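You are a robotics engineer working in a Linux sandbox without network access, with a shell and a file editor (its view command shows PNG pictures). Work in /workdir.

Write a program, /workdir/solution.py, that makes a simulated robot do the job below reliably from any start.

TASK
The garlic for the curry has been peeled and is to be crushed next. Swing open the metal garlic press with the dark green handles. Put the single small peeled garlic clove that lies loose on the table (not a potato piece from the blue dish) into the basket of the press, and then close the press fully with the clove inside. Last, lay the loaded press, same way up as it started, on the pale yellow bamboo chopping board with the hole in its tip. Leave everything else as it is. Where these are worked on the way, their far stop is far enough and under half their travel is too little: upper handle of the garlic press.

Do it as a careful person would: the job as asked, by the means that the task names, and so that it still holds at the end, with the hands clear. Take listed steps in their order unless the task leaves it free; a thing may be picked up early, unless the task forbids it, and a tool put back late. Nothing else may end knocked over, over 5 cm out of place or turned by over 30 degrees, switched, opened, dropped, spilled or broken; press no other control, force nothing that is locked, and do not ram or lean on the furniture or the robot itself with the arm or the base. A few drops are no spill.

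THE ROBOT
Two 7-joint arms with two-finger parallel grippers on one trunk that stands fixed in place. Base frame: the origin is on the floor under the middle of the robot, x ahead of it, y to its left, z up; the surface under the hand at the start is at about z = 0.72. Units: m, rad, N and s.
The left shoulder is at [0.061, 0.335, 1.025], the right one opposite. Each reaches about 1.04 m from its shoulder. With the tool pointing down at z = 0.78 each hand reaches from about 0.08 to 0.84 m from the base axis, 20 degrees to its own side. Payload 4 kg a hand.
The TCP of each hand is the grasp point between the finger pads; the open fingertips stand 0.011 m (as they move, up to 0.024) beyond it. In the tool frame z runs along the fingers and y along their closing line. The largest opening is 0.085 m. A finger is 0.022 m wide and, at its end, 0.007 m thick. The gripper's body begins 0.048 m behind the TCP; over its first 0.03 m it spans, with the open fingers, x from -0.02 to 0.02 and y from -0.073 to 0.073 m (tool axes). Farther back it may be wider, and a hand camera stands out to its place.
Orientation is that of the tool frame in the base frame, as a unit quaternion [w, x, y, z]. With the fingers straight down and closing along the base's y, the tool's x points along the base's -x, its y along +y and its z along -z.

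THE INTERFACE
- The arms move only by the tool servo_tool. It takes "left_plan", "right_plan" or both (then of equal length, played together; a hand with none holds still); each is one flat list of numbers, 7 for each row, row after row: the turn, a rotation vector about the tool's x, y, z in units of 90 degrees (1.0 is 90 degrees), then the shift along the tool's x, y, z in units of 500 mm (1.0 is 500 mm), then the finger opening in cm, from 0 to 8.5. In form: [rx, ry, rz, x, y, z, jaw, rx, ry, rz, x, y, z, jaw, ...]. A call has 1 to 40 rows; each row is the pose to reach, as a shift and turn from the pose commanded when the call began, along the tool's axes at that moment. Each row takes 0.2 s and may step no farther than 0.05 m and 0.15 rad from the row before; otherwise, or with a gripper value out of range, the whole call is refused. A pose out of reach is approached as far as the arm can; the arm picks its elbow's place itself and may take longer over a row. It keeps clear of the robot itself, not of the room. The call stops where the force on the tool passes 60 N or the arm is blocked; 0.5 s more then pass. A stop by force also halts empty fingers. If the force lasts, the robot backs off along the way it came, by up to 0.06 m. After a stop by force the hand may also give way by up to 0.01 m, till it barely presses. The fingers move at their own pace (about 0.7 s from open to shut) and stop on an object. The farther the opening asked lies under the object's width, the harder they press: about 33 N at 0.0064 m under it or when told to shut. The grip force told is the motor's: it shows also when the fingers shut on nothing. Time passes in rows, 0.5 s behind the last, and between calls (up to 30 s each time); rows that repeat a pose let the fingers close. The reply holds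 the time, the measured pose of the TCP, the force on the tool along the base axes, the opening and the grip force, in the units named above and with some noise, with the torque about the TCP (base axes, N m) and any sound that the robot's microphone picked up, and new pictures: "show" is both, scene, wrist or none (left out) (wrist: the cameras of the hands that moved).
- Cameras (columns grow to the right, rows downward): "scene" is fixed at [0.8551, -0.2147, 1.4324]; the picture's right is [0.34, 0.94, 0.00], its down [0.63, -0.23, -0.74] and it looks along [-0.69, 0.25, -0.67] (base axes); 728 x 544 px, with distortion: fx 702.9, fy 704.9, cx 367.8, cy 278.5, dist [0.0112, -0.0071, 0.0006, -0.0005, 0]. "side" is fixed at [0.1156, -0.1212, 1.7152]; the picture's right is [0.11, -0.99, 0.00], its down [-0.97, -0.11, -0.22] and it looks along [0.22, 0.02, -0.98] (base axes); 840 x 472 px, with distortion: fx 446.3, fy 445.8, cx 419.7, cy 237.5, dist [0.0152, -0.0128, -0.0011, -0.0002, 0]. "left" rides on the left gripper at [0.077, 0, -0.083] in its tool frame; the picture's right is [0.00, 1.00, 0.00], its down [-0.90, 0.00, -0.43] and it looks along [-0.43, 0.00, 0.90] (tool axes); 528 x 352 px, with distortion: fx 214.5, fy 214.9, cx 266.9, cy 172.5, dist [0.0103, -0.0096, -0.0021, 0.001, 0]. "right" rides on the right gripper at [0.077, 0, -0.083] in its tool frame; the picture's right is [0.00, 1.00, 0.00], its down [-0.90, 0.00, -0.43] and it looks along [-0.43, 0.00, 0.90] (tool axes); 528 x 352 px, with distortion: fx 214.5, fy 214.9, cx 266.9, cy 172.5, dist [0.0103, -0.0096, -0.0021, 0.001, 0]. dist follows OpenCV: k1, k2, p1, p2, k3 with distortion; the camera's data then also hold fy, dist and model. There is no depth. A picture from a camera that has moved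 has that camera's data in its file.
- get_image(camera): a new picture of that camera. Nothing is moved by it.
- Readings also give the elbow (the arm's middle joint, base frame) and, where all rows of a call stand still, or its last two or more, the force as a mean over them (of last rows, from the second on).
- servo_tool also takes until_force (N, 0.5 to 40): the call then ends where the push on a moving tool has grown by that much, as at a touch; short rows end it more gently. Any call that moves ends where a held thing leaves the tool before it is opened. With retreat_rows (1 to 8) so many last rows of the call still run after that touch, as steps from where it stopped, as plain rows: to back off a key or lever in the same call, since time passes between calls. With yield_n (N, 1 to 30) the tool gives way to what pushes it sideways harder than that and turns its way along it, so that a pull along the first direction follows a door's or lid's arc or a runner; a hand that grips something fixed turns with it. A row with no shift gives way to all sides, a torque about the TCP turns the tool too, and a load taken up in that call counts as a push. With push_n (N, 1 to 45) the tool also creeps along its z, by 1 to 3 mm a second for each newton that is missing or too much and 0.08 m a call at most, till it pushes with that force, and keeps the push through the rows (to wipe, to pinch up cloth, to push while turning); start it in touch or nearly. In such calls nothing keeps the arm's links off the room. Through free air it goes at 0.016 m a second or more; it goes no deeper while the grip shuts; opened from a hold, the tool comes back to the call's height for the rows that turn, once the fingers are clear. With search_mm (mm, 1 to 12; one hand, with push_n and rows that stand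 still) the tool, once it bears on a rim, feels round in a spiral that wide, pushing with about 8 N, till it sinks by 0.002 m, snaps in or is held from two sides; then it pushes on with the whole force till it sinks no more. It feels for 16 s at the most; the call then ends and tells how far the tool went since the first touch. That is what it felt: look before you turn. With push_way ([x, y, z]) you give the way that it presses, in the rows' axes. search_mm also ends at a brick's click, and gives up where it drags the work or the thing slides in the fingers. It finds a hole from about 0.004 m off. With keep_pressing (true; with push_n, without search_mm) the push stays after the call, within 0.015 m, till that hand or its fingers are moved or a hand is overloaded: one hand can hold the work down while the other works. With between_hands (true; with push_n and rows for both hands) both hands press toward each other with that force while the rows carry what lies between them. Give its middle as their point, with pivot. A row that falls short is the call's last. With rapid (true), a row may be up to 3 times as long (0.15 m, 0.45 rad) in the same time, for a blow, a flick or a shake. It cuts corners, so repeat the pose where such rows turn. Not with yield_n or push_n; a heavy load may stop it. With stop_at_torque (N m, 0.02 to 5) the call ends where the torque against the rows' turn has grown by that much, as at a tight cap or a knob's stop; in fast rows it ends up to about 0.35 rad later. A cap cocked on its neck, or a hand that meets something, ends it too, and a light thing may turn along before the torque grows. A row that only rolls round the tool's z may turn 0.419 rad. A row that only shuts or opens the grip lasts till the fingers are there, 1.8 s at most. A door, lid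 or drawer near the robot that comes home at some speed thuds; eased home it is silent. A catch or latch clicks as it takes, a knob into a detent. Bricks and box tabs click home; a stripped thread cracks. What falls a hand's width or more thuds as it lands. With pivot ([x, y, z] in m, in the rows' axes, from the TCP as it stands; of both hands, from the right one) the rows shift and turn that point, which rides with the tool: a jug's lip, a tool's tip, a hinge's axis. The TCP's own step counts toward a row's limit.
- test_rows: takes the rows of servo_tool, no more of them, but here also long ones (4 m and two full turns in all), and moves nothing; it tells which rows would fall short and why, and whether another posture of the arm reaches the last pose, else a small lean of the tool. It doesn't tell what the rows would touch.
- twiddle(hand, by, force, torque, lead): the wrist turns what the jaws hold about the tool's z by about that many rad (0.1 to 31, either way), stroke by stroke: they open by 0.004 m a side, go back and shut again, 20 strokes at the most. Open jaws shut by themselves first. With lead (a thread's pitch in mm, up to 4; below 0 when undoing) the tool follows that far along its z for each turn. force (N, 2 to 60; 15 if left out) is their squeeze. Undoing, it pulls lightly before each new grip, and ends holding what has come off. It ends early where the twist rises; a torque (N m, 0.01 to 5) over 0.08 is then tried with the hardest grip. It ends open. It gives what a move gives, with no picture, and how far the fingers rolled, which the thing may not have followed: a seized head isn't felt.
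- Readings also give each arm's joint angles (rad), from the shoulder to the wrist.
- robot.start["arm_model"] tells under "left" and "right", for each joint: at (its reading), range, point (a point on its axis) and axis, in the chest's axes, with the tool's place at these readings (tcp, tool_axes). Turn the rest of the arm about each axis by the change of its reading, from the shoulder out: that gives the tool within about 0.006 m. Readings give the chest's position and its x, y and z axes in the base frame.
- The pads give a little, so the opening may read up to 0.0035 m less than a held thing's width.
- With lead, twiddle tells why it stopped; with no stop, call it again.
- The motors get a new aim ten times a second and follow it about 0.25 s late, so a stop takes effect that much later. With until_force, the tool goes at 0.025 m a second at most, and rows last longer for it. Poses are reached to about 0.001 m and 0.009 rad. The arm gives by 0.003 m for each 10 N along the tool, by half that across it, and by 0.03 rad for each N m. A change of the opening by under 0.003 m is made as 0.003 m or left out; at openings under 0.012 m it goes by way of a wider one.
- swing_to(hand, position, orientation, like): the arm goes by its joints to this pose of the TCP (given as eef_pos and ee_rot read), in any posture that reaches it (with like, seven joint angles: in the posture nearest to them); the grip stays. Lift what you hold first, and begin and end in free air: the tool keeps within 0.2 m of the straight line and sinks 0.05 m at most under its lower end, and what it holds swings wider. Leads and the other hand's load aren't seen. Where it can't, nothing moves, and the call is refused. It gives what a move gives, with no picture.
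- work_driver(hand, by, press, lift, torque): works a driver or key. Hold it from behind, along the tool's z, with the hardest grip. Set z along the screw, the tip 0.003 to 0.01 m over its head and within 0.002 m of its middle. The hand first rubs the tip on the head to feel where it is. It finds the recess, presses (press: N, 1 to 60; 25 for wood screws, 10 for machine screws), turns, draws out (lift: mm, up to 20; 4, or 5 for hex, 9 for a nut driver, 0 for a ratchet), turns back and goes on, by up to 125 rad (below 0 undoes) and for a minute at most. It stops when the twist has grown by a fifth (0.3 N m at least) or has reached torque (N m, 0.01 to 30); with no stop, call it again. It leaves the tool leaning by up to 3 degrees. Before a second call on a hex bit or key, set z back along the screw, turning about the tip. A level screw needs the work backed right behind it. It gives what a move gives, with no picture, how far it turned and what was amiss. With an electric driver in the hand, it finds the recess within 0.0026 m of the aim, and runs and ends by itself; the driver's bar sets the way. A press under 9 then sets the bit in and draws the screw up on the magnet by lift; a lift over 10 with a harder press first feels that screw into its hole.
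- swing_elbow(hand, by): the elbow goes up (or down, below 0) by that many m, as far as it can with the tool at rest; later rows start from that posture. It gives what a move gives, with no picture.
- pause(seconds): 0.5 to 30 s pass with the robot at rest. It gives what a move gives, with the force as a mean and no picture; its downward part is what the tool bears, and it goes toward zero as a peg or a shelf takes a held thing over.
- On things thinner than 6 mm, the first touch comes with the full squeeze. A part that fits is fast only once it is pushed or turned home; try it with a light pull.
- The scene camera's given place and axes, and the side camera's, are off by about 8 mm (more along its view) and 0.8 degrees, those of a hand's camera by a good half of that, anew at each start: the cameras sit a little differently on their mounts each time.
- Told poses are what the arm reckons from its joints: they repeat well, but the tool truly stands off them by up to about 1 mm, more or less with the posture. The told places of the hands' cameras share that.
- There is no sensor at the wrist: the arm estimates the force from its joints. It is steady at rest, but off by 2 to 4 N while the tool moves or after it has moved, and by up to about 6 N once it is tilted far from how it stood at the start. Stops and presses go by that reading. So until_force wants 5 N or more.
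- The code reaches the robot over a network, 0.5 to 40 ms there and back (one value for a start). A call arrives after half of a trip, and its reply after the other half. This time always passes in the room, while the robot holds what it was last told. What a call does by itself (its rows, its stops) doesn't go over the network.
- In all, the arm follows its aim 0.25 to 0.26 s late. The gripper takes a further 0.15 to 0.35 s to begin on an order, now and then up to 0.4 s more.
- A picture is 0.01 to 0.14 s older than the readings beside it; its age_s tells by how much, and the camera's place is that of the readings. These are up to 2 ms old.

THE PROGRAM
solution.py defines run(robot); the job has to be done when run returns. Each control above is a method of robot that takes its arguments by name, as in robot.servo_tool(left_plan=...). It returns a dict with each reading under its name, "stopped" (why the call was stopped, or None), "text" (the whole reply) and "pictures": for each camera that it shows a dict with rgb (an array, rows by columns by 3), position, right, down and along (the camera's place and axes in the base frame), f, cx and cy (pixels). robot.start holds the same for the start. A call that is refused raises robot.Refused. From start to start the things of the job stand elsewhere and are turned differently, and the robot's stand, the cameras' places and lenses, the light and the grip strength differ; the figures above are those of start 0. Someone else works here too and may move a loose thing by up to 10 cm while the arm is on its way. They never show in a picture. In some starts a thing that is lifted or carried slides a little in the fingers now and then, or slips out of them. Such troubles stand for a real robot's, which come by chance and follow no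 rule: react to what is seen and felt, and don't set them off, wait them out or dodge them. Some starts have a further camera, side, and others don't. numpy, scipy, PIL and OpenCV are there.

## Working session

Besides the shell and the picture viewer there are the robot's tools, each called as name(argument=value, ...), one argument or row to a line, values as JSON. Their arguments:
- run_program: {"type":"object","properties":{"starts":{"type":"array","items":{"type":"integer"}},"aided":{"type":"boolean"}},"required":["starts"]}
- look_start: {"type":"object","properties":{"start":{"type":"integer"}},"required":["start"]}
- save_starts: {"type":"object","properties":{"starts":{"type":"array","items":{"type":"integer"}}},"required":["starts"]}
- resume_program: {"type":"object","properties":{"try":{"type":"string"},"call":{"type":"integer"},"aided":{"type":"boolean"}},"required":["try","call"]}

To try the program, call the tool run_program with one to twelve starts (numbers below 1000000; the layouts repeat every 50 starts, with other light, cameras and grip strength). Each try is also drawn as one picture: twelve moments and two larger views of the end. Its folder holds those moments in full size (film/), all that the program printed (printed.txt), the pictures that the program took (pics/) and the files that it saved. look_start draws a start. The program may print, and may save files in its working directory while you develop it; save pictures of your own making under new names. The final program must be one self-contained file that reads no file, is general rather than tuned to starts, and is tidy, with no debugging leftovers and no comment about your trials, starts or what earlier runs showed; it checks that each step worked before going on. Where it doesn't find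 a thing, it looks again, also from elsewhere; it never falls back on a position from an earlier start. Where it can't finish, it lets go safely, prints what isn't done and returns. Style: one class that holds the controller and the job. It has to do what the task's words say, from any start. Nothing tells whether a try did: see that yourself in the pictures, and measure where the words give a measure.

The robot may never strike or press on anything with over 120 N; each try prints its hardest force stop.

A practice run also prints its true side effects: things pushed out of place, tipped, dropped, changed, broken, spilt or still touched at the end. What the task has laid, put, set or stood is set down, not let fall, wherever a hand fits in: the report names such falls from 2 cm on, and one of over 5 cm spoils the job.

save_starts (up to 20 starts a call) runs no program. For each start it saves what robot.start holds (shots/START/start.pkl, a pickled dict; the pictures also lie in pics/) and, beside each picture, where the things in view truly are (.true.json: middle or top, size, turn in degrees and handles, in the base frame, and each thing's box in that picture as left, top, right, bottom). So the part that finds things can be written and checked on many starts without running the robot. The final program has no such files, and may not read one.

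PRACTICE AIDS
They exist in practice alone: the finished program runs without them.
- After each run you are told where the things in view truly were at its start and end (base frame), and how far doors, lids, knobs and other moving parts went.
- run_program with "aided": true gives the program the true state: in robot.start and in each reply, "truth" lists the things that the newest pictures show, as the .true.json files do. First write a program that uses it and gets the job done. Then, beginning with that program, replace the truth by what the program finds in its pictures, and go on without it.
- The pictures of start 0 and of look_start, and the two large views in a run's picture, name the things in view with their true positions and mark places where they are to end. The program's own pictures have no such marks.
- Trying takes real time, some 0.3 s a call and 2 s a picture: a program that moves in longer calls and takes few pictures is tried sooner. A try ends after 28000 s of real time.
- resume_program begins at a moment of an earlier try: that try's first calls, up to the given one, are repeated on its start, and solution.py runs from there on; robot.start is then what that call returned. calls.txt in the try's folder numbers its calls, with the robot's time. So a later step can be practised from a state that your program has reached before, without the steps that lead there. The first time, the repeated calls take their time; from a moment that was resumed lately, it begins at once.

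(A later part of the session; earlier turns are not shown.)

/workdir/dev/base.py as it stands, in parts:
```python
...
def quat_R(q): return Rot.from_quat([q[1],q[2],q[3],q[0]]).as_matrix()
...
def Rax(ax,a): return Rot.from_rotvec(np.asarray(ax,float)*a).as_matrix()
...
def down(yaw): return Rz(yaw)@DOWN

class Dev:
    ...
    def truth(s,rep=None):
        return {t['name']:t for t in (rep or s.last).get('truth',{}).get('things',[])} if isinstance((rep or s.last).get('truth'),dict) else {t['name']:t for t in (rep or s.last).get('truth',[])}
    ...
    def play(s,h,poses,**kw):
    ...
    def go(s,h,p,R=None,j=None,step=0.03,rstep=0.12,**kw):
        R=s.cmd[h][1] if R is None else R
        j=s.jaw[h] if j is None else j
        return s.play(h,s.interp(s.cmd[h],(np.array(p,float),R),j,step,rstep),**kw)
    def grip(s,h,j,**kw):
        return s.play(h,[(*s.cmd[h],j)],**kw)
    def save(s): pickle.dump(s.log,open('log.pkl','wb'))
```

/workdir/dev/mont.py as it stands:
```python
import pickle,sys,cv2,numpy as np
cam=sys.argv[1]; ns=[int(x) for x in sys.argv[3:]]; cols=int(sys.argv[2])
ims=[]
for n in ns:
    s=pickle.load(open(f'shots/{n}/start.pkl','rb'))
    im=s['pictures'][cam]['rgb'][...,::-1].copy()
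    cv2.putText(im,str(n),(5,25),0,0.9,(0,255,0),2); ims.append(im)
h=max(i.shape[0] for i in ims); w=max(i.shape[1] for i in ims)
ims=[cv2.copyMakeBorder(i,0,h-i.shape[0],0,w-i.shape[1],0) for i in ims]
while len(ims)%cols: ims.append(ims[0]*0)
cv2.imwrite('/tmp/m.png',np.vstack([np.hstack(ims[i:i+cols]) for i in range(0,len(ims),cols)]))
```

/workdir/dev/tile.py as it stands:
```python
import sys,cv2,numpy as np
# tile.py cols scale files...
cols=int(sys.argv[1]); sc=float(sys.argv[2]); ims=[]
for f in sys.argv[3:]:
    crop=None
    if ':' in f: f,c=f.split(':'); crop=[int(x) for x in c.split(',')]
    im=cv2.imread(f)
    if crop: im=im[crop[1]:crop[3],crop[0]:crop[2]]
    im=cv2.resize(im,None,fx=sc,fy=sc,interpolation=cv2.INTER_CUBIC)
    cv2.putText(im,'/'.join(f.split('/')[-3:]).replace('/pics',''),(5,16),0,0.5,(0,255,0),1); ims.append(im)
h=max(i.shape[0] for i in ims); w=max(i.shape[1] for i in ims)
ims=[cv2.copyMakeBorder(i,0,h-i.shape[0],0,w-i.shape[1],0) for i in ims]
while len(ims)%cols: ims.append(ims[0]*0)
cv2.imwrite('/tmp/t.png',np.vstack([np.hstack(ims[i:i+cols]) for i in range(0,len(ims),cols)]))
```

run_program(
  starts=[0],
  aided=true,
)

```text
start 0: the program ran to its end; ended at 19 s after 10 calls; force stops 0; side effects: none; picture: runs/004_start0/film.png
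truly, at the start (base frame, m): upper handle of the garlic press middle [0.349, -0.057, 0.752], turned to -0.0 degrees (shut 0.0, open 125.0); peeled garlic clove middle [0.233, -0.169, 0.725], turned -69.0 degrees; basket of the garlic press top [0.414, -0.077, 0.726], turned 163.0 degrees; garlic press middle [0.359, -0.06, 0.738], turned 163.0 degrees; bamboo chopping board top [0.478, 0.189, 0.73], turned 90.0 degrees; rice cooker COOK key middle [0.584, -0.489, 0.86], slid to -0.0 (shut 0.0, open 0.002); rice cooker lid middle [0.425, -0.56, 0.901], turned to -0.0 degrees (shut 0.0, open 92.0); rice cooker OFF key middle [0.584, -0.514, 0.86], slid to -0.0 (shut 0.0, open 0.002); onion skin middle [0.53, 0.013, 0.751], turned 86.0 degrees; piece of carrot middle [0.399, -0.304, 0.737], turned -25.0 degrees; piece of carrot middle [0.403, -0.341, 0.738], turned 112.0 degrees; carrot peeling middle [0.54, 0.052, 0.746], turned 94.0 degrees; piece of potato middle [0.533, -0.295, 0.735], turned -87.0 degrees; carrot peeling middle [0.547, 0.061, 0.743], turned 91.0 degrees; blue dish middle [0.545, -0.325, 0.743], turned 90.0 degrees; piece of potato middle [0.516, -0.337, 0.734], turned -41.0 degrees
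truly, at the end (base frame, m): upper handle of the garlic press middle [0.373, 0.031, 0.752], turned to -0.0 degrees (shut 0.0, open 125.0); peeled garlic clove middle [0.233, -0.169, 0.725], turned -69.0 degrees; basket of the garlic press top [0.433, 0.0, 0.726], turned 153.0 degrees; garlic press middle [0.382, 0.026, 0.738], turned 153.0 degrees; bamboo chopping board top [0.478, 0.189, 0.73], turned 90.0 degrees; block of curry roux middle [0.362, -0.171, 0.733], turned 90.0 degrees; block of curry roux middle [0.329, -0.171, 0.733], turned 90.0 degrees; roux tray middle [0.345, -0.19, 0.73], turned 90.0 degrees; block of curry roux middle [0.362, -0.209, 0.733], turned 90.0 degrees; block of curry roux middle [0.329, -0.209, 0.733], turned 90.0 degrees; onion skin middle [0.53, 0.013, 0.751], turned 86.0 degrees; small black dish middle [0.47, -0.185, 0.73], turned 90.0 degrees; onion end middle [0.529, -0.04, 0.726], turned 110.0 degrees; onion skin middle [0.546, 0.032, 0.744], turned 90.0 degrees; carrot peeling middle [0.54, 0.052, 0.746], turned 94.0 degrees; folded paper box middle [0.564, 0.0, 0.74], turned 79.0 degrees
truly, parts that move: upper handle of the garlic press turns from 0 (shut) to 125 (open) degrees: -0 at the start, -0 to -0 on the way, -0 at the end; rice cooker COOK key slides from 0 (shut) to 2 (open) mm: -0 at the start, -0 to -0 on the way, -0 at the end; rice cooker lid turns from 0 (shut) to 92 (open) degrees: -0 at the start, -0 to -0 on the way, -0 at the end; rice cooker OFF key slides from 0 (shut) to 2 (open) mm: -0 at the start, -0 to -0 on the way, -0 at the end
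right t 1.7 p [ 0.3495 -0.4002  1.1001] err [-0.5 -0.2  0.1] [ 0.002 -0.006  0.   ] F [-0.8, -0.5, -1.1] T [0.09, -0.09, 0.05] w 0.0853 0.1 q [-1.497, 0.504, -1.873, 1.696, 0.48, 1.6, 2.744]
left t 3.8 p [ 0.3593 -0.0605  0.9167] err [ 0.3 -0.5 -1.3] [ 0.0079 -0.0012  0.0016] F [0.3, 0.7, -0.6] T [-0.13, -0.16, -0.13] w 0.0853 0.1 q [0.606, 0.613, -0.508, 1.525, 0.325, 1.093, 2.248]
left t 7.1 p [ 0.3594 -0.0608  0.9188] err [ 0.4 -0.8  0.8] [-0.0004 -0.0028  0.0029] F [0.7, -0.1, -0.3] T [0.1, -0.01, -0.11] w 0.0853 0.1 q [0.843, 0.552, -0.113, 1.543, 0.07, 1.049, 0.89]
x [-0.2923717  -0.95630476  0.        ] v [-0.2923717  -0.95630476  0.        ]
[[-0.23039205 -0.95630476  0.180002  ]
 [-0.75357843  0.2923717   0.58876   ]
 [-0.61566148  0.         -0.78801075]]
left t 8.8 p [ 0.3448 -0.1086  0.9177] err [ 0.4 -0.8 -0.3] [-0.0056 -0.0026  0.0014] F [-1.1, 1.0, 0.1] T [-0.1, -0.48, -0.31] w 0.0853 0.0 q [1.236, 1.014, 0.058, 0.829, 0.358, 1.82, 0.668]
left t 10.3 p [ 0.3389 -0.1281  0.7726] err [ 0.4 -1.2 -0.4] [-0.0026 -0.0035  0.0026] F [-0.1, -0.3, 0.6] T [-0.1, -0.36, -0.15] w 0.0853 0.0 q [1.258, 1.239, 0.077, 0.81, 0.312, 1.637, 0.583]
left t 11.3 p [ 0.3928 -0.1226  0.7774] err [ 0.6 -0.2 -0.6] [-0.0037  0.0012  0.0028] F [-1.3, 0.8, 1.4] T [-0.31, -0.56, -0.27] w 0.0853 0.1 q [1.182, 1.278, 0.089, 0.698, 0.339, 1.676, 0.677]
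left t 12.8 p [ 0.3439 -0.1081  0.9174] err [-0.5 -0.3 -0.6] [-0.0051  0.001  -0.0004] F [-3.5, 0.3, -1.1] T [0.05, -0.79, -0.43] w 0.0853 0.1 q [1.241, 1.012, 0.073, 0.833, 0.346, 1.817, 0.677]
left t 14.5 p [ 0.3589 -0.0607  0.9184] err [-0.1 -0.7  0.4] [ 0.0012 -0.0016 -0.0043] F [-2.0, -0.3, -1.4] T [-0.01, -0.38, -0.09] w 0.0853 0.1 q [0.84, 0.553, -0.122, 1.541, 0.077, 1.052, 0.89]
left t 17.8 p [ 0.3594 -0.0598  0.9175] err [ 0.4  0.2 -0.5] [0.0023 0.0017 0.0014] F [0.6, -0.3, 1.4] T [0.07, -0.06, -0.17] w 0.0853 0.1 q [1.091, 0.553, 0.278, 1.552, -0.166, 1.061, -0.466]
left t 18.9 p [ 0.359  -0.0599  0.8375] err [ 0.   0.1 -0.5] [ 0.0003  0.002  -0.0024] F [-1.3, -0.3, -0.5] T [0.0, -0.35, -0.01] w 0.0853 0.0 q [1.07, 0.665, 0.244, 1.649, -0.199, 0.853, -0.445]
```

```bash
cd /workdir; p=runs/004_start0/pics; ls $p/*.png; python3 dev/tile.py 2 1.4 $(ls $p/*.png | grep -v 000)
```

```text
runs/004_start0/pics/000_left.png
runs/004_start0/pics/000_right.png
runs/004_start0/pics/000_scene.png
runs/004_start0/pics/000_side.png
runs/004_start0/pics/006_left.png
runs/004_start0/pics/006_scene.png
runs/004_start0/pics/007_left.png
runs/004_start0/pics/012_left.png
runs/004_start0/pics/012_scene.png
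```

View /tmp/t.png

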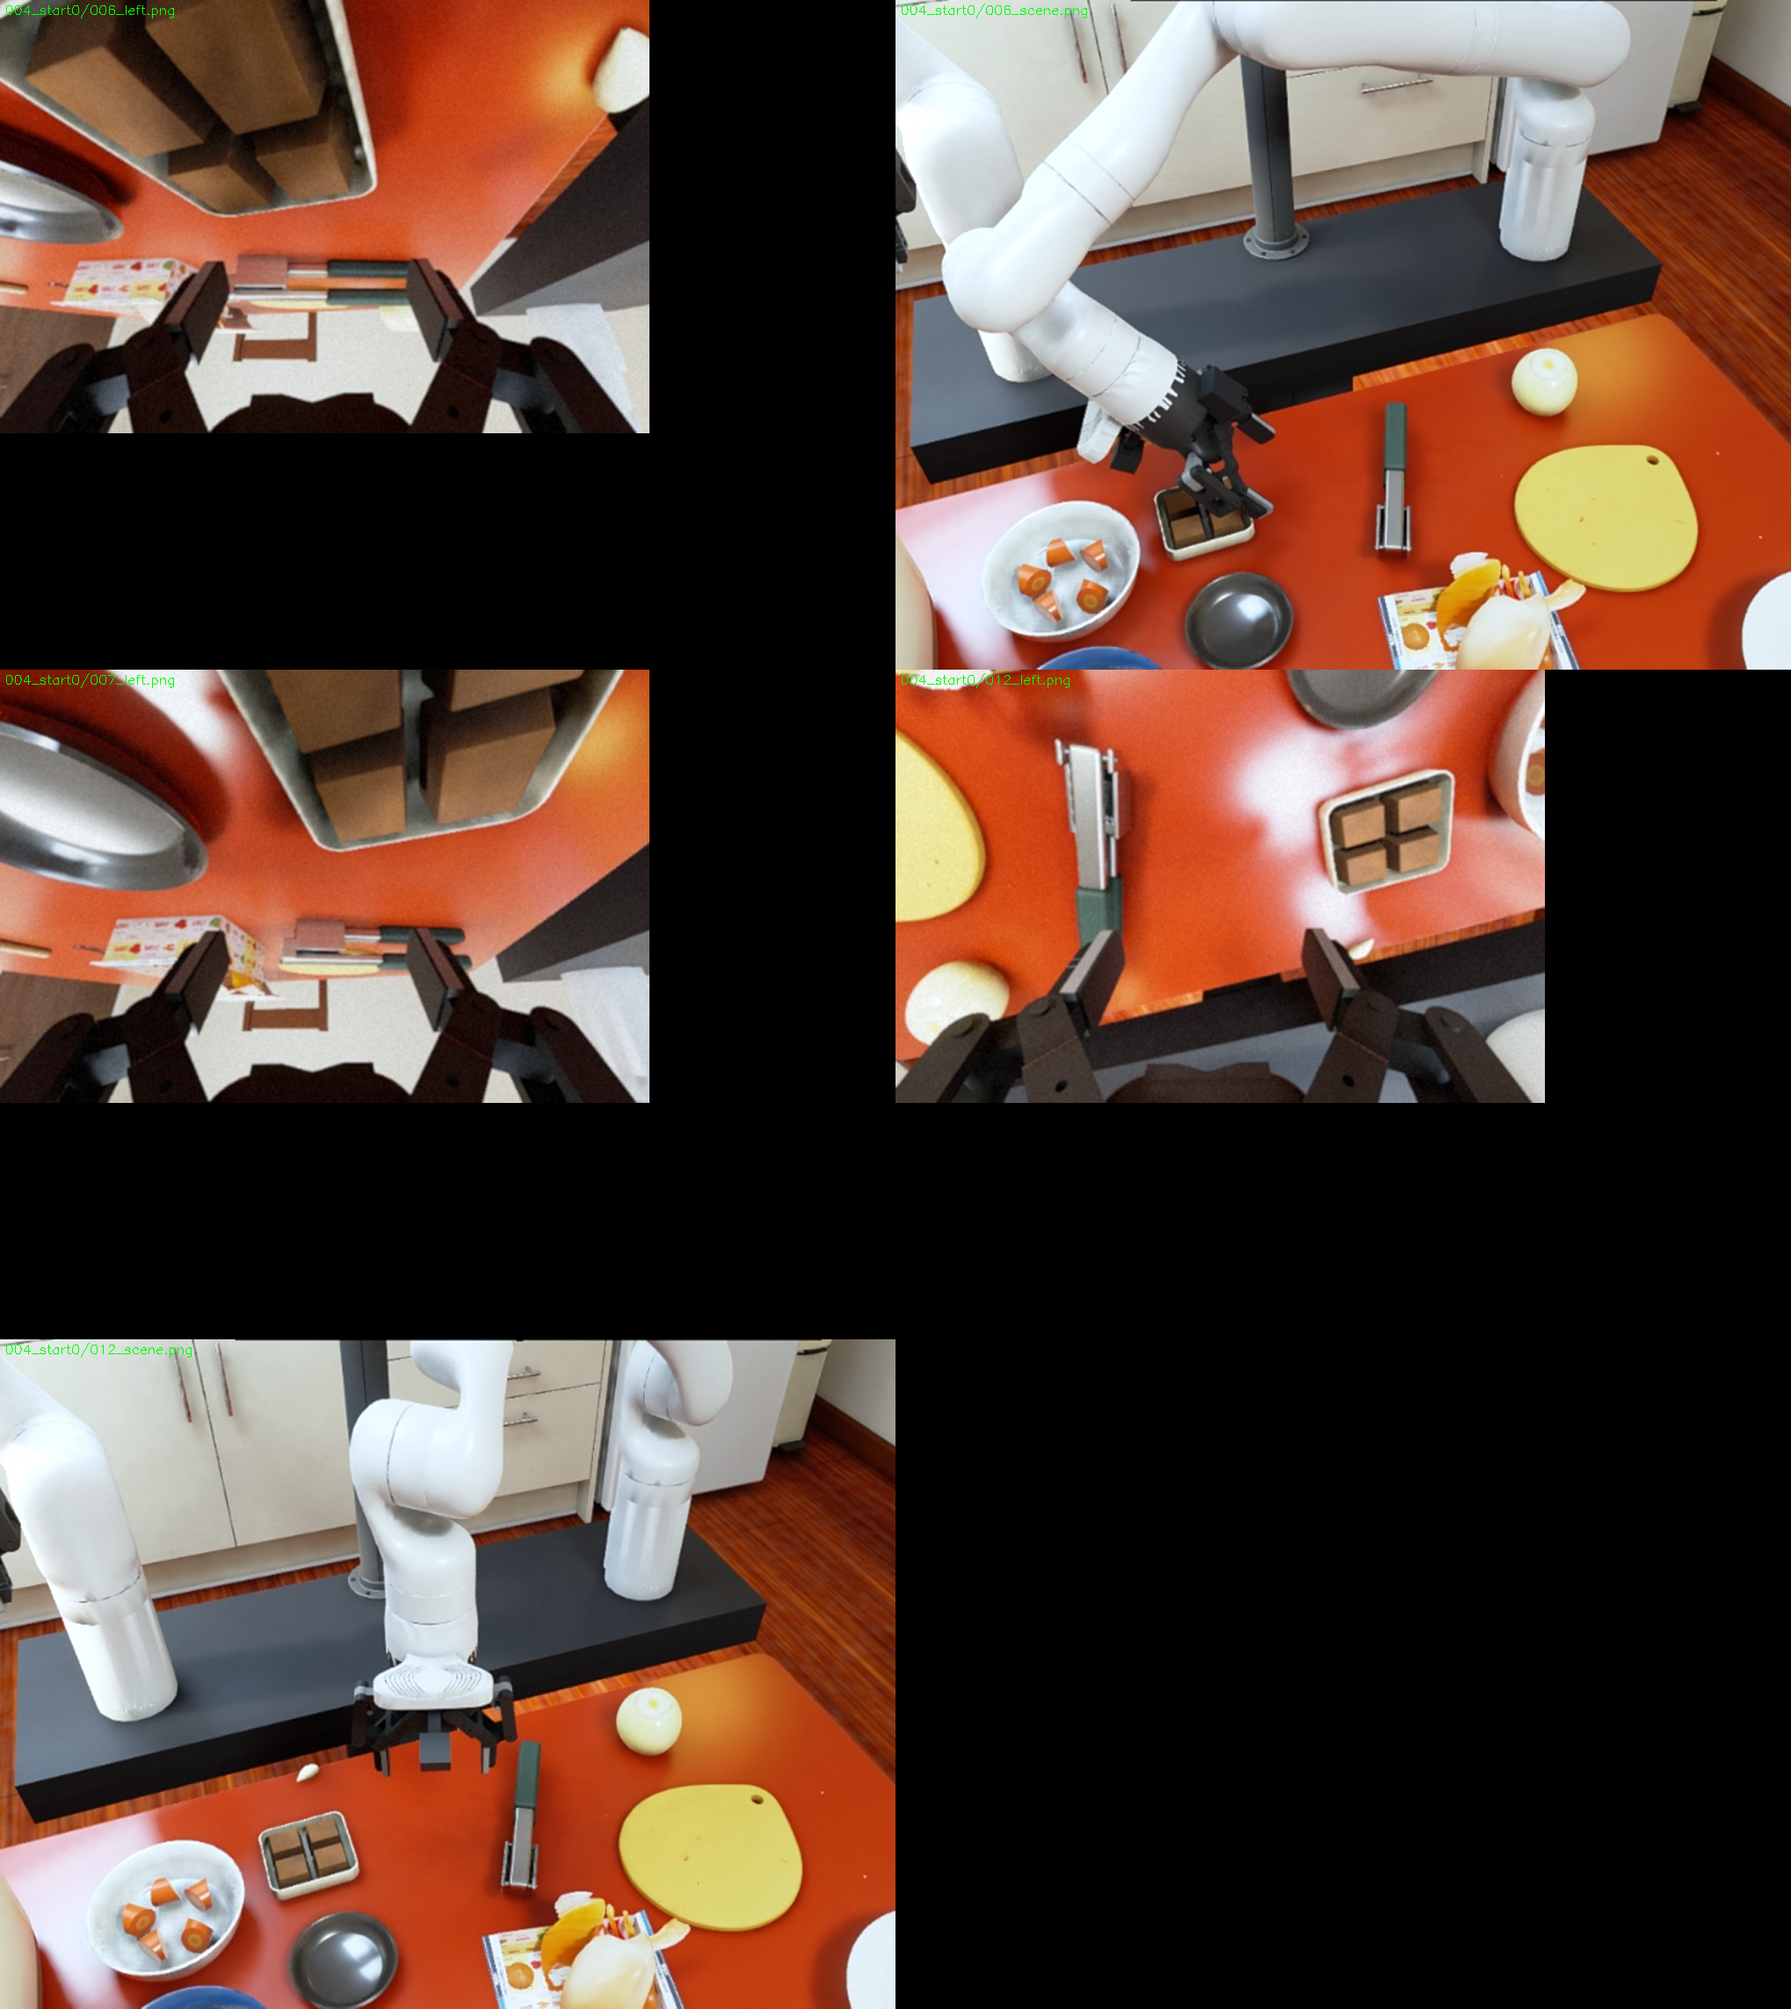

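```bash
cd /workdir; p=runs/004_start0/pics; python3 dev/tile.py 1 6 $p/006_left.png:170,190,370,270 $p/007_left.png:200,185,400,265
```

```text
(no output)
```

View /tmp/t.png

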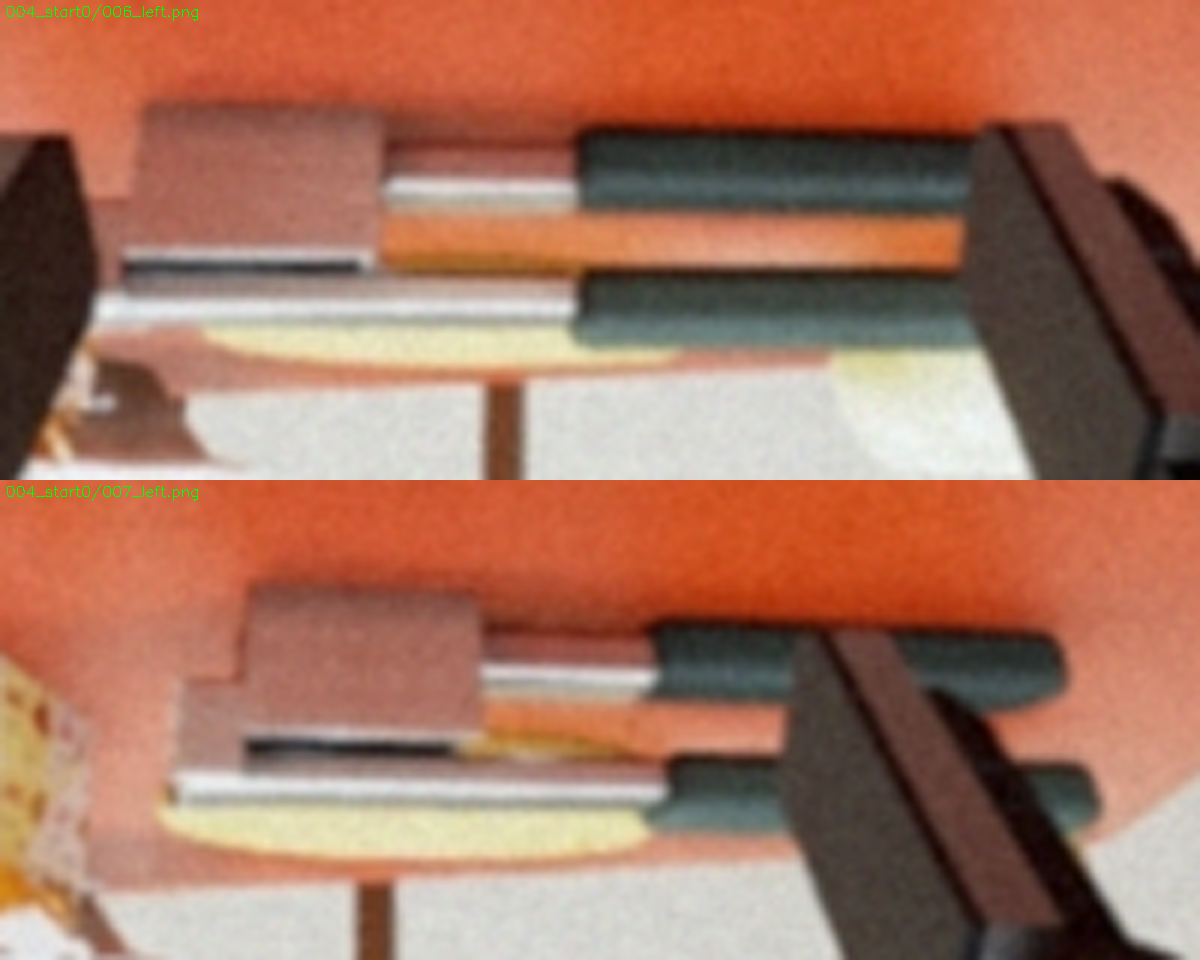

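```bash
cd /workdir; cat >> dev/base.py <<'E'
Z=np.array([0,0,1.])
def press_truth(d):
    T=d.truth(); P=T['garlic press']; H=T['upper handle of the garlic press']
    yaw=np.radians(P['yaw']); u=np.array([np.cos(yaw),np.sin(yaw),0])
    print('   truth',P['centre'],P['yaw'],P['tilt'],H['pivot'],H['now'],H['centre'],H['handles'])
    return np.array(H['pivot']),u,np.cross(Z,u),yaw,np.radians(H['now'])
E
cat > dev/e3.py <<'E'
def run(robot):
    d=Dev(robot); h='left'
    d.go('right',[0.35,-0.40,1.1])
    piv,u,v,yaw,th=press_truth(d)
    a=yaw
    d.go(h,piv+u*0.14+Z*0.18,down(a/2))
    d.go(h,piv+u*0.14+Z*0.12,down(a),show='both')
    piv,u,v,yaw,th=press_truth(d)
    def hand(th,al,back=0,r=0.145):
        # th handle angle; al tilt toward the handle tip at th=0
        R=Rax(v,al)@down(yaw); p=u*r+Z*0.003-R[:,2]*(0.016+back)
        M=Rax(v,-th); return piv+M@p,M@R
    al=np.radians(40)
    d.go(h,*hand(0,al,0.04),j=4.5,show='both')
    piv,u,v,yaw,th=press_truth(d)
    d.go(h,*hand(0,al,0.04),j=4.5)
    d.go(h,*hand(0,al),step=0.01,show='both')
    d.grip(h,1.5,show='both'); press_truth(d)
    d.play(h,[(*hand(np.radians(t),al),1.5) for t in range(3,46,3)],show='both'); press_truth(d)
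    d.grip(h,4.0,show='both'); press_truth(d)
    d.last=robot.pause(seconds=2)
    d.grip(h,4.0,show='both'); press_truth(d)
    d.save()
E
cat dev/base.py dev/e3.py > solution.py
```

```text
(no output)
```

run_program(
  starts=[0],
  aided=true,
)

```text
start 0: the program ran to its end; ended at 24 s after 11 calls; force stops 0; side effects: none; picture: runs/005_start0/film.png
truly, at the start (base frame, m): upper handle of the garlic press middle [0.349, -0.057, 0.752], turned to -0.0 degrees (shut 0.0, open 125.0); peeled garlic clove middle [0.233, -0.169, 0.725], turned -69.0 degrees; basket of the garlic press top [0.414, -0.077, 0.726], turned 163.0 degrees; garlic press middle [0.359, -0.06, 0.738], turned 163.0 degrees; bamboo chopping board top [0.478, 0.189, 0.73], turned 90.0 degrees; rice cooker COOK key middle [0.584, -0.489, 0.86], slid to -0.0 (shut 0.0, open 0.002); rice cooker lid middle [0.425, -0.56, 0.901], turned to -0.0 degrees (shut 0.0, open 92.0); rice cooker OFF key middle [0.584, -0.514, 0.86], slid to -0.0 (shut 0.0, open 0.002); onion skin middle [0.53, 0.013, 0.751], turned 86.0 degrees; piece of carrot middle [0.399, -0.304, 0.737], turned -25.0 degrees; piece of carrot middle [0.403, -0.341, 0.738], turned 112.0 degrees; carrot peeling middle [0.54, 0.052, 0.746], turned 94.0 degrees; piece of potato middle [0.533, -0.295, 0.735], turned -87.0 degrees; carrot peeling middle [0.547, 0.061, 0.743], turned 91.0 degrees; blue dish middle [0.545, -0.325, 0.743], turned 90.0 degrees; piece of potato middle [0.516, -0.337, 0.734], turned -41.0 degrees
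truly, at the end (base frame, m): upper handle of the garlic press middle [0.35, -0.057, 0.752], turned to -0.0 degrees (shut 0.0, open 125.0); peeled garlic clove middle [0.233, -0.169, 0.725], turned -69.0 degrees; basket of the garlic press top [0.415, -0.077, 0.726], turned 163.0 degrees; garlic press middle [0.36, -0.06, 0.738], turned 163.0 degrees; bamboo chopping board top [0.478, 0.189, 0.73], turned 90.0 degrees; block of curry roux middle [0.362, -0.171, 0.733], turned 90.0 degrees; block of curry roux middle [0.329, -0.171, 0.733], turned 90.0 degrees; roux tray middle [0.345, -0.19, 0.73], turned 90.0 degrees; block of curry roux middle [0.362, -0.209, 0.733], turned 90.0 degrees; block of curry roux middle [0.329, -0.209, 0.733], turned 90.0 degrees; onion skin middle [0.53, 0.013, 0.751], turned 86.0 degrees; small black dish middle [0.47, -0.185, 0.73], turned 90.0 degrees; onion end middle [0.529, -0.04, 0.726], turned 110.0 degrees; onion skin middle [0.546, 0.032, 0.744], turned 90.0 degrees; carrot peeling middle [0.54, 0.052, 0.746], turned 94.0 degrees; folded paper box middle [0.564, 0.0, 0.74], turned 79.0 degrees
truly, parts that move: upper handle of the garlic press turns from 0 (shut) to 125 (open) degrees: -0 at the start, -0 to 45.1 on the way, -0 at the end; rice cooker COOK key slides from 0 (shut) to 2 (open) mm: -0 at the start, -0 to -0 on the way, -0 at the end; rice cooker lid turns from 0 (shut) to 92 (open) degrees: -0 at the start, -0 to -0 on the way, -0 at the end; rice cooker OFF key slides from 0 (shut) to 2 (open) mm: -0 at the start, -0 to -0 on the way, -0 at the end
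41, -0.085, 0.75] -0.0 [0.349, -0.057, 0.752] [[0.299, -0.042, 0.754]]
left t 4.6 p [ 0.3069 -0.0438  0.9295] err [-0.2  0.3 -0.5] [0.0002 0.0028 0.0054] F [0.5, 0.7, -1.4] T [-0.19, 0.02, -0.01] w 0.0853 0.1 q [0.841, 0.457, -0.206, 1.676, 0.105, 1.019, 0.634]
left t 7.5 p [ 0.3075 -0.045   0.8692] err [ 0.4 -0.9 -0.8] [ 0.     -0.      0.0016] F [-0.9, -0.4, -0.5] T [0.06, -0.22, -0.11] w 0.0853 0.1 q [1.101, 0.534, 0.171, 1.766, -0.115, 0.85, -0.583]
   truth [0.359, -0.06, 0.738] 163.0 0 [0.441, -0.085, 0.75] -0.0 [0.349, -0.057, 0.752] [[0.299, -0.042, 0.754]]
left t 12.8 p [ 0.268  -0.0319  0.7958] err [ 0.1  0.2 -0.1] [-0.0066 -0.0007 -0.0026] F [-1.9, 0.4, -1.4] T [-0.16, -0.54, -0.2] w 0.0452 0.0 q [0.801, 1.096, -1.077, 2.316, 1.805, 1.548, -2.784]
   truth [0.359, -0.06, 0.738] 163.0 0 [0.441, -0.085, 0.75] -0.0 [0.349, -0.057, 0.752] [[0.299, -0.042, 0.754]]
left t 13.5 p [ 0.2681 -0.0319  0.7957] err [ 0.2  0.2 -0.2] [-0.0031 -0.0031 -0.0011] F [-2.2, 0.3, -1.3] T [-0.13, -0.56, -0.18] w 0.0452 0.0 q [0.801, 1.096, -1.077, 2.314, 1.803, 1.548, -2.782]
left t 14.8 p [ 0.293  -0.0398  0.7643] err [ 0.5 -0.2 -1. ] [-0.001  -0.0015 -0.0005] F [0.4, 0.8, -2.0] T [-0.3, -0.28, -0.3] w 0.0452 0.1 q [0.763, 1.166, -1.0, 2.278, 1.922, 1.522, -2.756]
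left t 16.5 p [ 0.2929 -0.0398  0.7646] err [ 0.4 -0.2 -0.7] [-0.001  -0.0015 -0.0005] F [-0.3, -0.5, -1.0] T [-0.17, -0.35, -0.25] w 0.0227 32.5 q [0.763, 1.166, -1.0, 2.278, 1.92, 1.522, -2.754]
   truth [0.359, -0.06, 0.738] 163.0 0 [0.441, -0.085, 0.75] 0.0 [0.349, -0.057, 0.752] [[0.299, -0.042, 0.754]]
left t 20.0 p [ 0.3458 -0.0567  0.8703] err [-0.5 -0.6 -0.3] [0.0034 0.0012 0.0012] F [-1.4, 1.5, -1.1] T [-0.3, -0.25, -0.07] w 0.0227 32.6 q [0.264, 1.131, -1.424, 1.538, 1.033, 1.468, -1.436]
   truth [0.359, -0.06, 0.739] 163.0 0 [0.441, -0.085, 0.751] 45.1 [0.377, -0.066, 0.82] [[0.344, -0.056, 0.858]]
left t 21.1 p [ 0.3467 -0.0567  0.8705] err [ 0.4 -0.6 -0.1] [0.0034 0.0012 0.0012] F [-1.9, 0.7, -1.0] T [-0.19, -0.31, -0.07] w 0.0405 0.1 q [0.264, 1.131, -1.424, 1.534, 1.033, 1.47, -1.433]
   truth [0.36, -0.06, 0.738] 163.0 0 [0.442, -0.085, 0.75] -0.0 [0.35, -0.057, 0.752] [[0.3, -0.042, 0.754]]
left t 24.4 p [ 0.3467 -0.0567  0.8704] err [ 0.4 -0.6 -0.2] [0.0034 0.0012 0.0012] F [-1.9, 0.8, -0.9] T [-0.2, -0.33, -0.07] w 0.0405 0.0 q [0.264, 1.131, -1.424, 1.534, 1.033, 1.47, -1.433]
   truth [0.36, -0.06, 0.738] 163.0 0 [0.442, -0.085, 0.75] -0.0 [0.35, -0.057, 0.752] [[0.3, -0.042, 0.754]]
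```

```bash
cd /workdir; cat > dev/geo.py <<'E'
import numpy as np, cv2
def project(pic,P):
    P=np.asarray(P,float); d=P-pic['position']
    z=d@pic['along']; x=d@pic['right']/z; y=d@pic['down']/z
    k1,k2,p1,p2,k3=pic.get('dist',np.zeros(5)); r2=x*x+y*y
    g=1+k1*r2+k2*r2*r2+k3*r2**3
    xd=x*g+2*p1*x*y+p2*(r2+2*x*x); yd=y*g+p1*(r2+2*y*y)+2*p2*x*y
    uv=np.stack([pic['f']*xd+pic['cx'],pic.get('fy',pic['f'])*yd+pic['cy']],-1)
    uv[(z<=0)|(r2>4)]=-1000
    return uv
def ortho(pic,x0,x1,y0,y1,z,res):
    xs=np.arange(x1,x0,-res); ys=np.arange(y1,y0,-res)
    X,Y=np.meshgrid(xs,ys,indexing='ij')
    uv=project(pic,np.stack([X,Y,np.full_like(X,z)],-1)).astype(np.float32)
    return cv2.remap(pic['rgb'],uv[...,0],uv[...,1],cv2.INTER_LINEAR)
E
cat > dev/lay.py <<'E'
import sys; sys.path.insert(0,'dev')
from geo import *; from summ import truth; import pickle
ims=[]
for n in range(40):
    s=pickle.load(open(f'shots/{n}/start.pkl','rb')); T=truth(n); b=np.array(T['bamboo chopping board']['top'])
    res=0.002
    im=ortho(s['pictures']['side'],b[0]-0.32,b[0]+0.18,b[1]-0.5,b[1]+0.14,0.73,res)[...,::-1].copy()
    px=lambda p:(int((b[1]+0.14-p[1])/res),int((b[0]+0.18-p[0])/res))
    P=T['garlic press']; a=np.radians(P['yaw']); u=np.array([np.cos(a),np.sin(a),0]); c=np.array(P['centre'])
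    cv2.arrowedLine(im,px(c-u*0.092),px(c+u*0.092),(255,255,0),1)
    cv2.circle(im,px(T['peeled garlic clove']['centre']),9,(255,255,0),1)
    cv2.putText(im,str(n),(5,20),0,0.7,(0,255,0),2)
    ims.append(im[:250,:320])
ims+= [ims[0]*0]*2
cv2.imwrite('/tmp/m.png',np.vstack([np.hstack(ims[i:i+6]) for i in range(0,42,6)]))
E
python3 dev/lay.py
```

```text
(no output)
```

View /tmp/m.png

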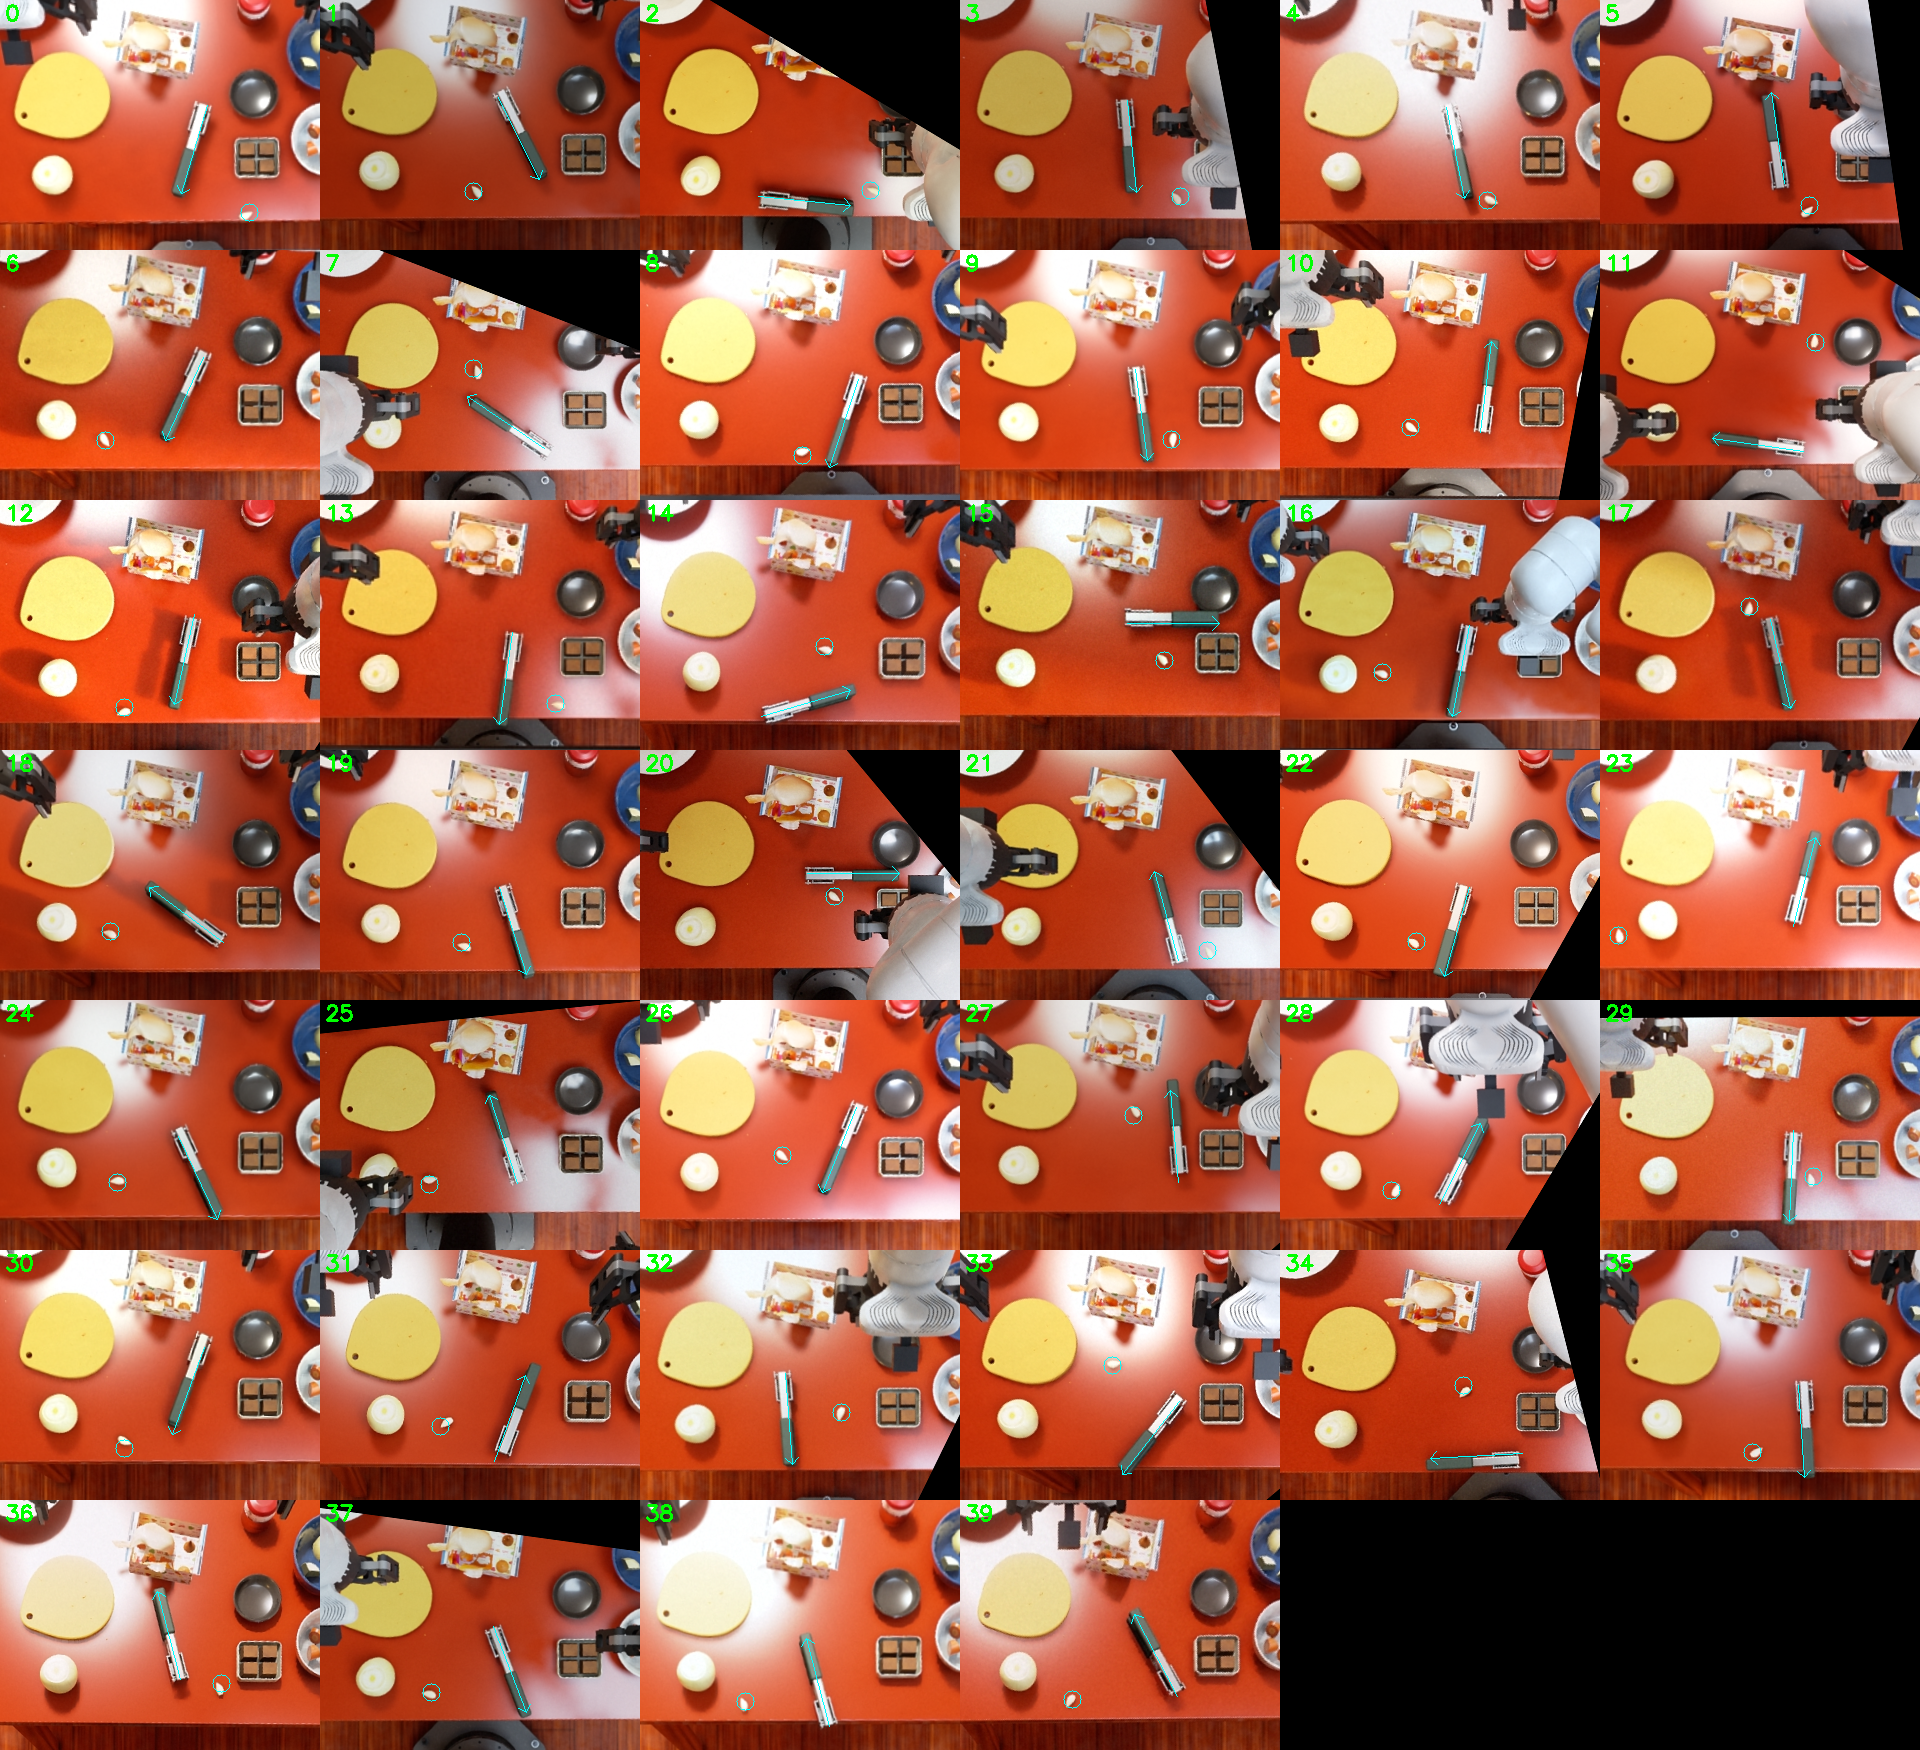

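```bash
cd /workdir; cat > dev/camvar.py <<'E'
import sys; sys.path.insert(0,'dev')
from base import *; import pickle
np.set_printoptions(precision=4,suppress=True,linewidth=200)
for n in range(0,40,2):
    s=pickle.load(open(f'shots/{n}/start.pkl','rb'))
    for h in ('left',):
        p=s['pictures'][h]; R=quat_R(s[h+'_ee_rot']); t=np.array(s[h+'_eef_pos'])
        print(n,h,R.T@(p['position']-t),R.T@p['along'],p['rgb'].shape,p['f'],p['cx'],p['cy'],p['dist'][:2], s['pictures']['right']['f'], s['pictures']['scene']['rgb'].shape, s['pictures']['scene']['f'])
E
python3 dev/camvar.py; python3 dev/mont.py left 4 1 2 3 4 5 6 7 8 9 10 11 12
```

```text
0 left [ 0.0782 -0.0008 -0.0824] [-0.4318  0.0008  0.902 ] (352, 528, 3) 214.5 266.9 172.5 [ 0.0103 -0.0096] 214.5 (544, 728, 3) 702.9
2 left [ 0.076  -0.0005 -0.0826] [-0.4308 -0.0002  0.9025] (352, 528, 3) 214.5 266.9 172.5 [ 0.0103 -0.0096] 214.5 (544, 728, 3) 689.9
4 left [ 0.0775 -0.0009 -0.0828] [-0.4316 -0.0001  0.9021] (352, 528, 3) 214.5 266.9 172.5 [ 0.0103 -0.0096] 214.5 (544, 728, 3) 591.3
6 left [ 0.0778  0.0004 -0.0824] [-0.4305 -0.0023  0.9026] (352, 528, 3) 214.5 266.9 172.5 [ 0.0103 -0.0096] 214.5 (544, 728, 3) 645.1
8 left [ 0.0759 -0.0008 -0.0827] [-0.4284  0.0008  0.9037] (352, 528, 3) 214.5 266.9 172.5 [ 0.0103 -0.0096] 214.5 (544, 728, 3) 732.5
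10 left [ 0.0766 -0.0007 -0.0828] [-0.4307 -0.001   0.9025] (352, 528, 3) 214.5 266.9 172.5 [ 0.0103 -0.0096] 214.5 (544, 728, 3) 590.2
12 left [ 0.0756  0.0008 -0.0828] [-0.4301 -0.0011  0.9029] (352, 528, 3) 214.5 266.9 172.5 [ 0.0103 -0.0096] 214.5 (544, 728, 3) 732.5
14 left [ 0.0762 -0.0005 -0.0827] [-0.4306  0.      0.9025] (352, 528, 3) 214.5 266.9 172.5 [ 0.0103 -0.0096] 214.5 (544, 728, 3) 552.6
16 left [ 0.0763  0.0005 -0.0828] [-0.4306  0.0008  0.9025] (352, 528, 3) 214.5 266.9 172.5 [ 0.0103 -0.0096] 214.5 (544, 728, 3) 554.5
18 left [ 0.0769  0.0011 -0.0826] [-0.4298 -0.0003  0.9029] (352, 528, 3) 214.5 266.9 172.5 [ 0.0103 -0.0096] 214.5 (544, 728, 3) 563.6
20 left [ 0.0759  0.0004 -0.0828] [-0.4315 -0.0013  0.9021] (352, 528, 3) 214.5 266.9 172.5 [ 0.0103 -0.0096] 214.5 (544, 728, 3) 594.6
22 left [ 0.0771  0.0009 -0.0826] [-0.4323  0.0003  0.9017] (352, 528, 3) 214.5 266.9 172.5 [ 0.0103 -0.0096] 214.5 (544, 728, 3) 585.7
24 left [ 0.0783 -0.0003 -0.0828] [-0.4292  0.0006  0.9032] (352, 528, 3) 214.5 266.9 172.5 [ 0.0103 -0.0096] 214.5 (544, 728, 3) 553.6
26 left [ 0.0777  0.001  -0.0829] [-0.4304  0.0012  0.9027] (352, 528, 3) 214.5 266.9 172.5 [ 0.0103 -0.0096] 214.5 (544, 728, 3) 579.0
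28 left [ 0.0776  0.0008 -0.0825] [-0.4299  0.0018  0.9029] (352, 528, 3) 214.5 266.9 172.5 [ 0.0103 -0.0096] 214.5 (544, 728, 3) 571.0
30 left [ 0.0764 -0.0008 -0.0826] [-0.4302 -0.001   0.9027] (352, 528, 3) 214.5 266.9 172.5 [ 0.0103 -0.0096] 214.5 (544, 728, 3) 690.5
32 left [ 0.0774 -0.0012 -0.0827] [-0.4311  0.      0.9022] (352, 528, 3) 214.5 266.9 172.5 [ 0.0103 -0.0096] 214.5 (544, 728, 3) 569.3
34 left [ 0.0753  0.001  -0.0794] [-0.4298  0.0004  0.903 ] (352, 528, 3) 214.5 266.9 172.5 [ 0.0103 -0.0096] 214.5 (544, 728, 3) 650.7
36 left [ 0.0763  0.001  -0.0829] [-0.4294 -0.0004  0.9031] (352, 528, 3) 214.5 266.9 172.5 [ 0.0103 -0.0096] 214.5 (544, 728, 3) 707.2
38 left [ 0.076  -0.0008 -0.0823] [-0.4316  0.0001  0.9021] (352, 528, 3) 214.5 266.9 172.5 [ 0.0103 -0.0096] 214.5 (544, 728, 3) 712.1
```

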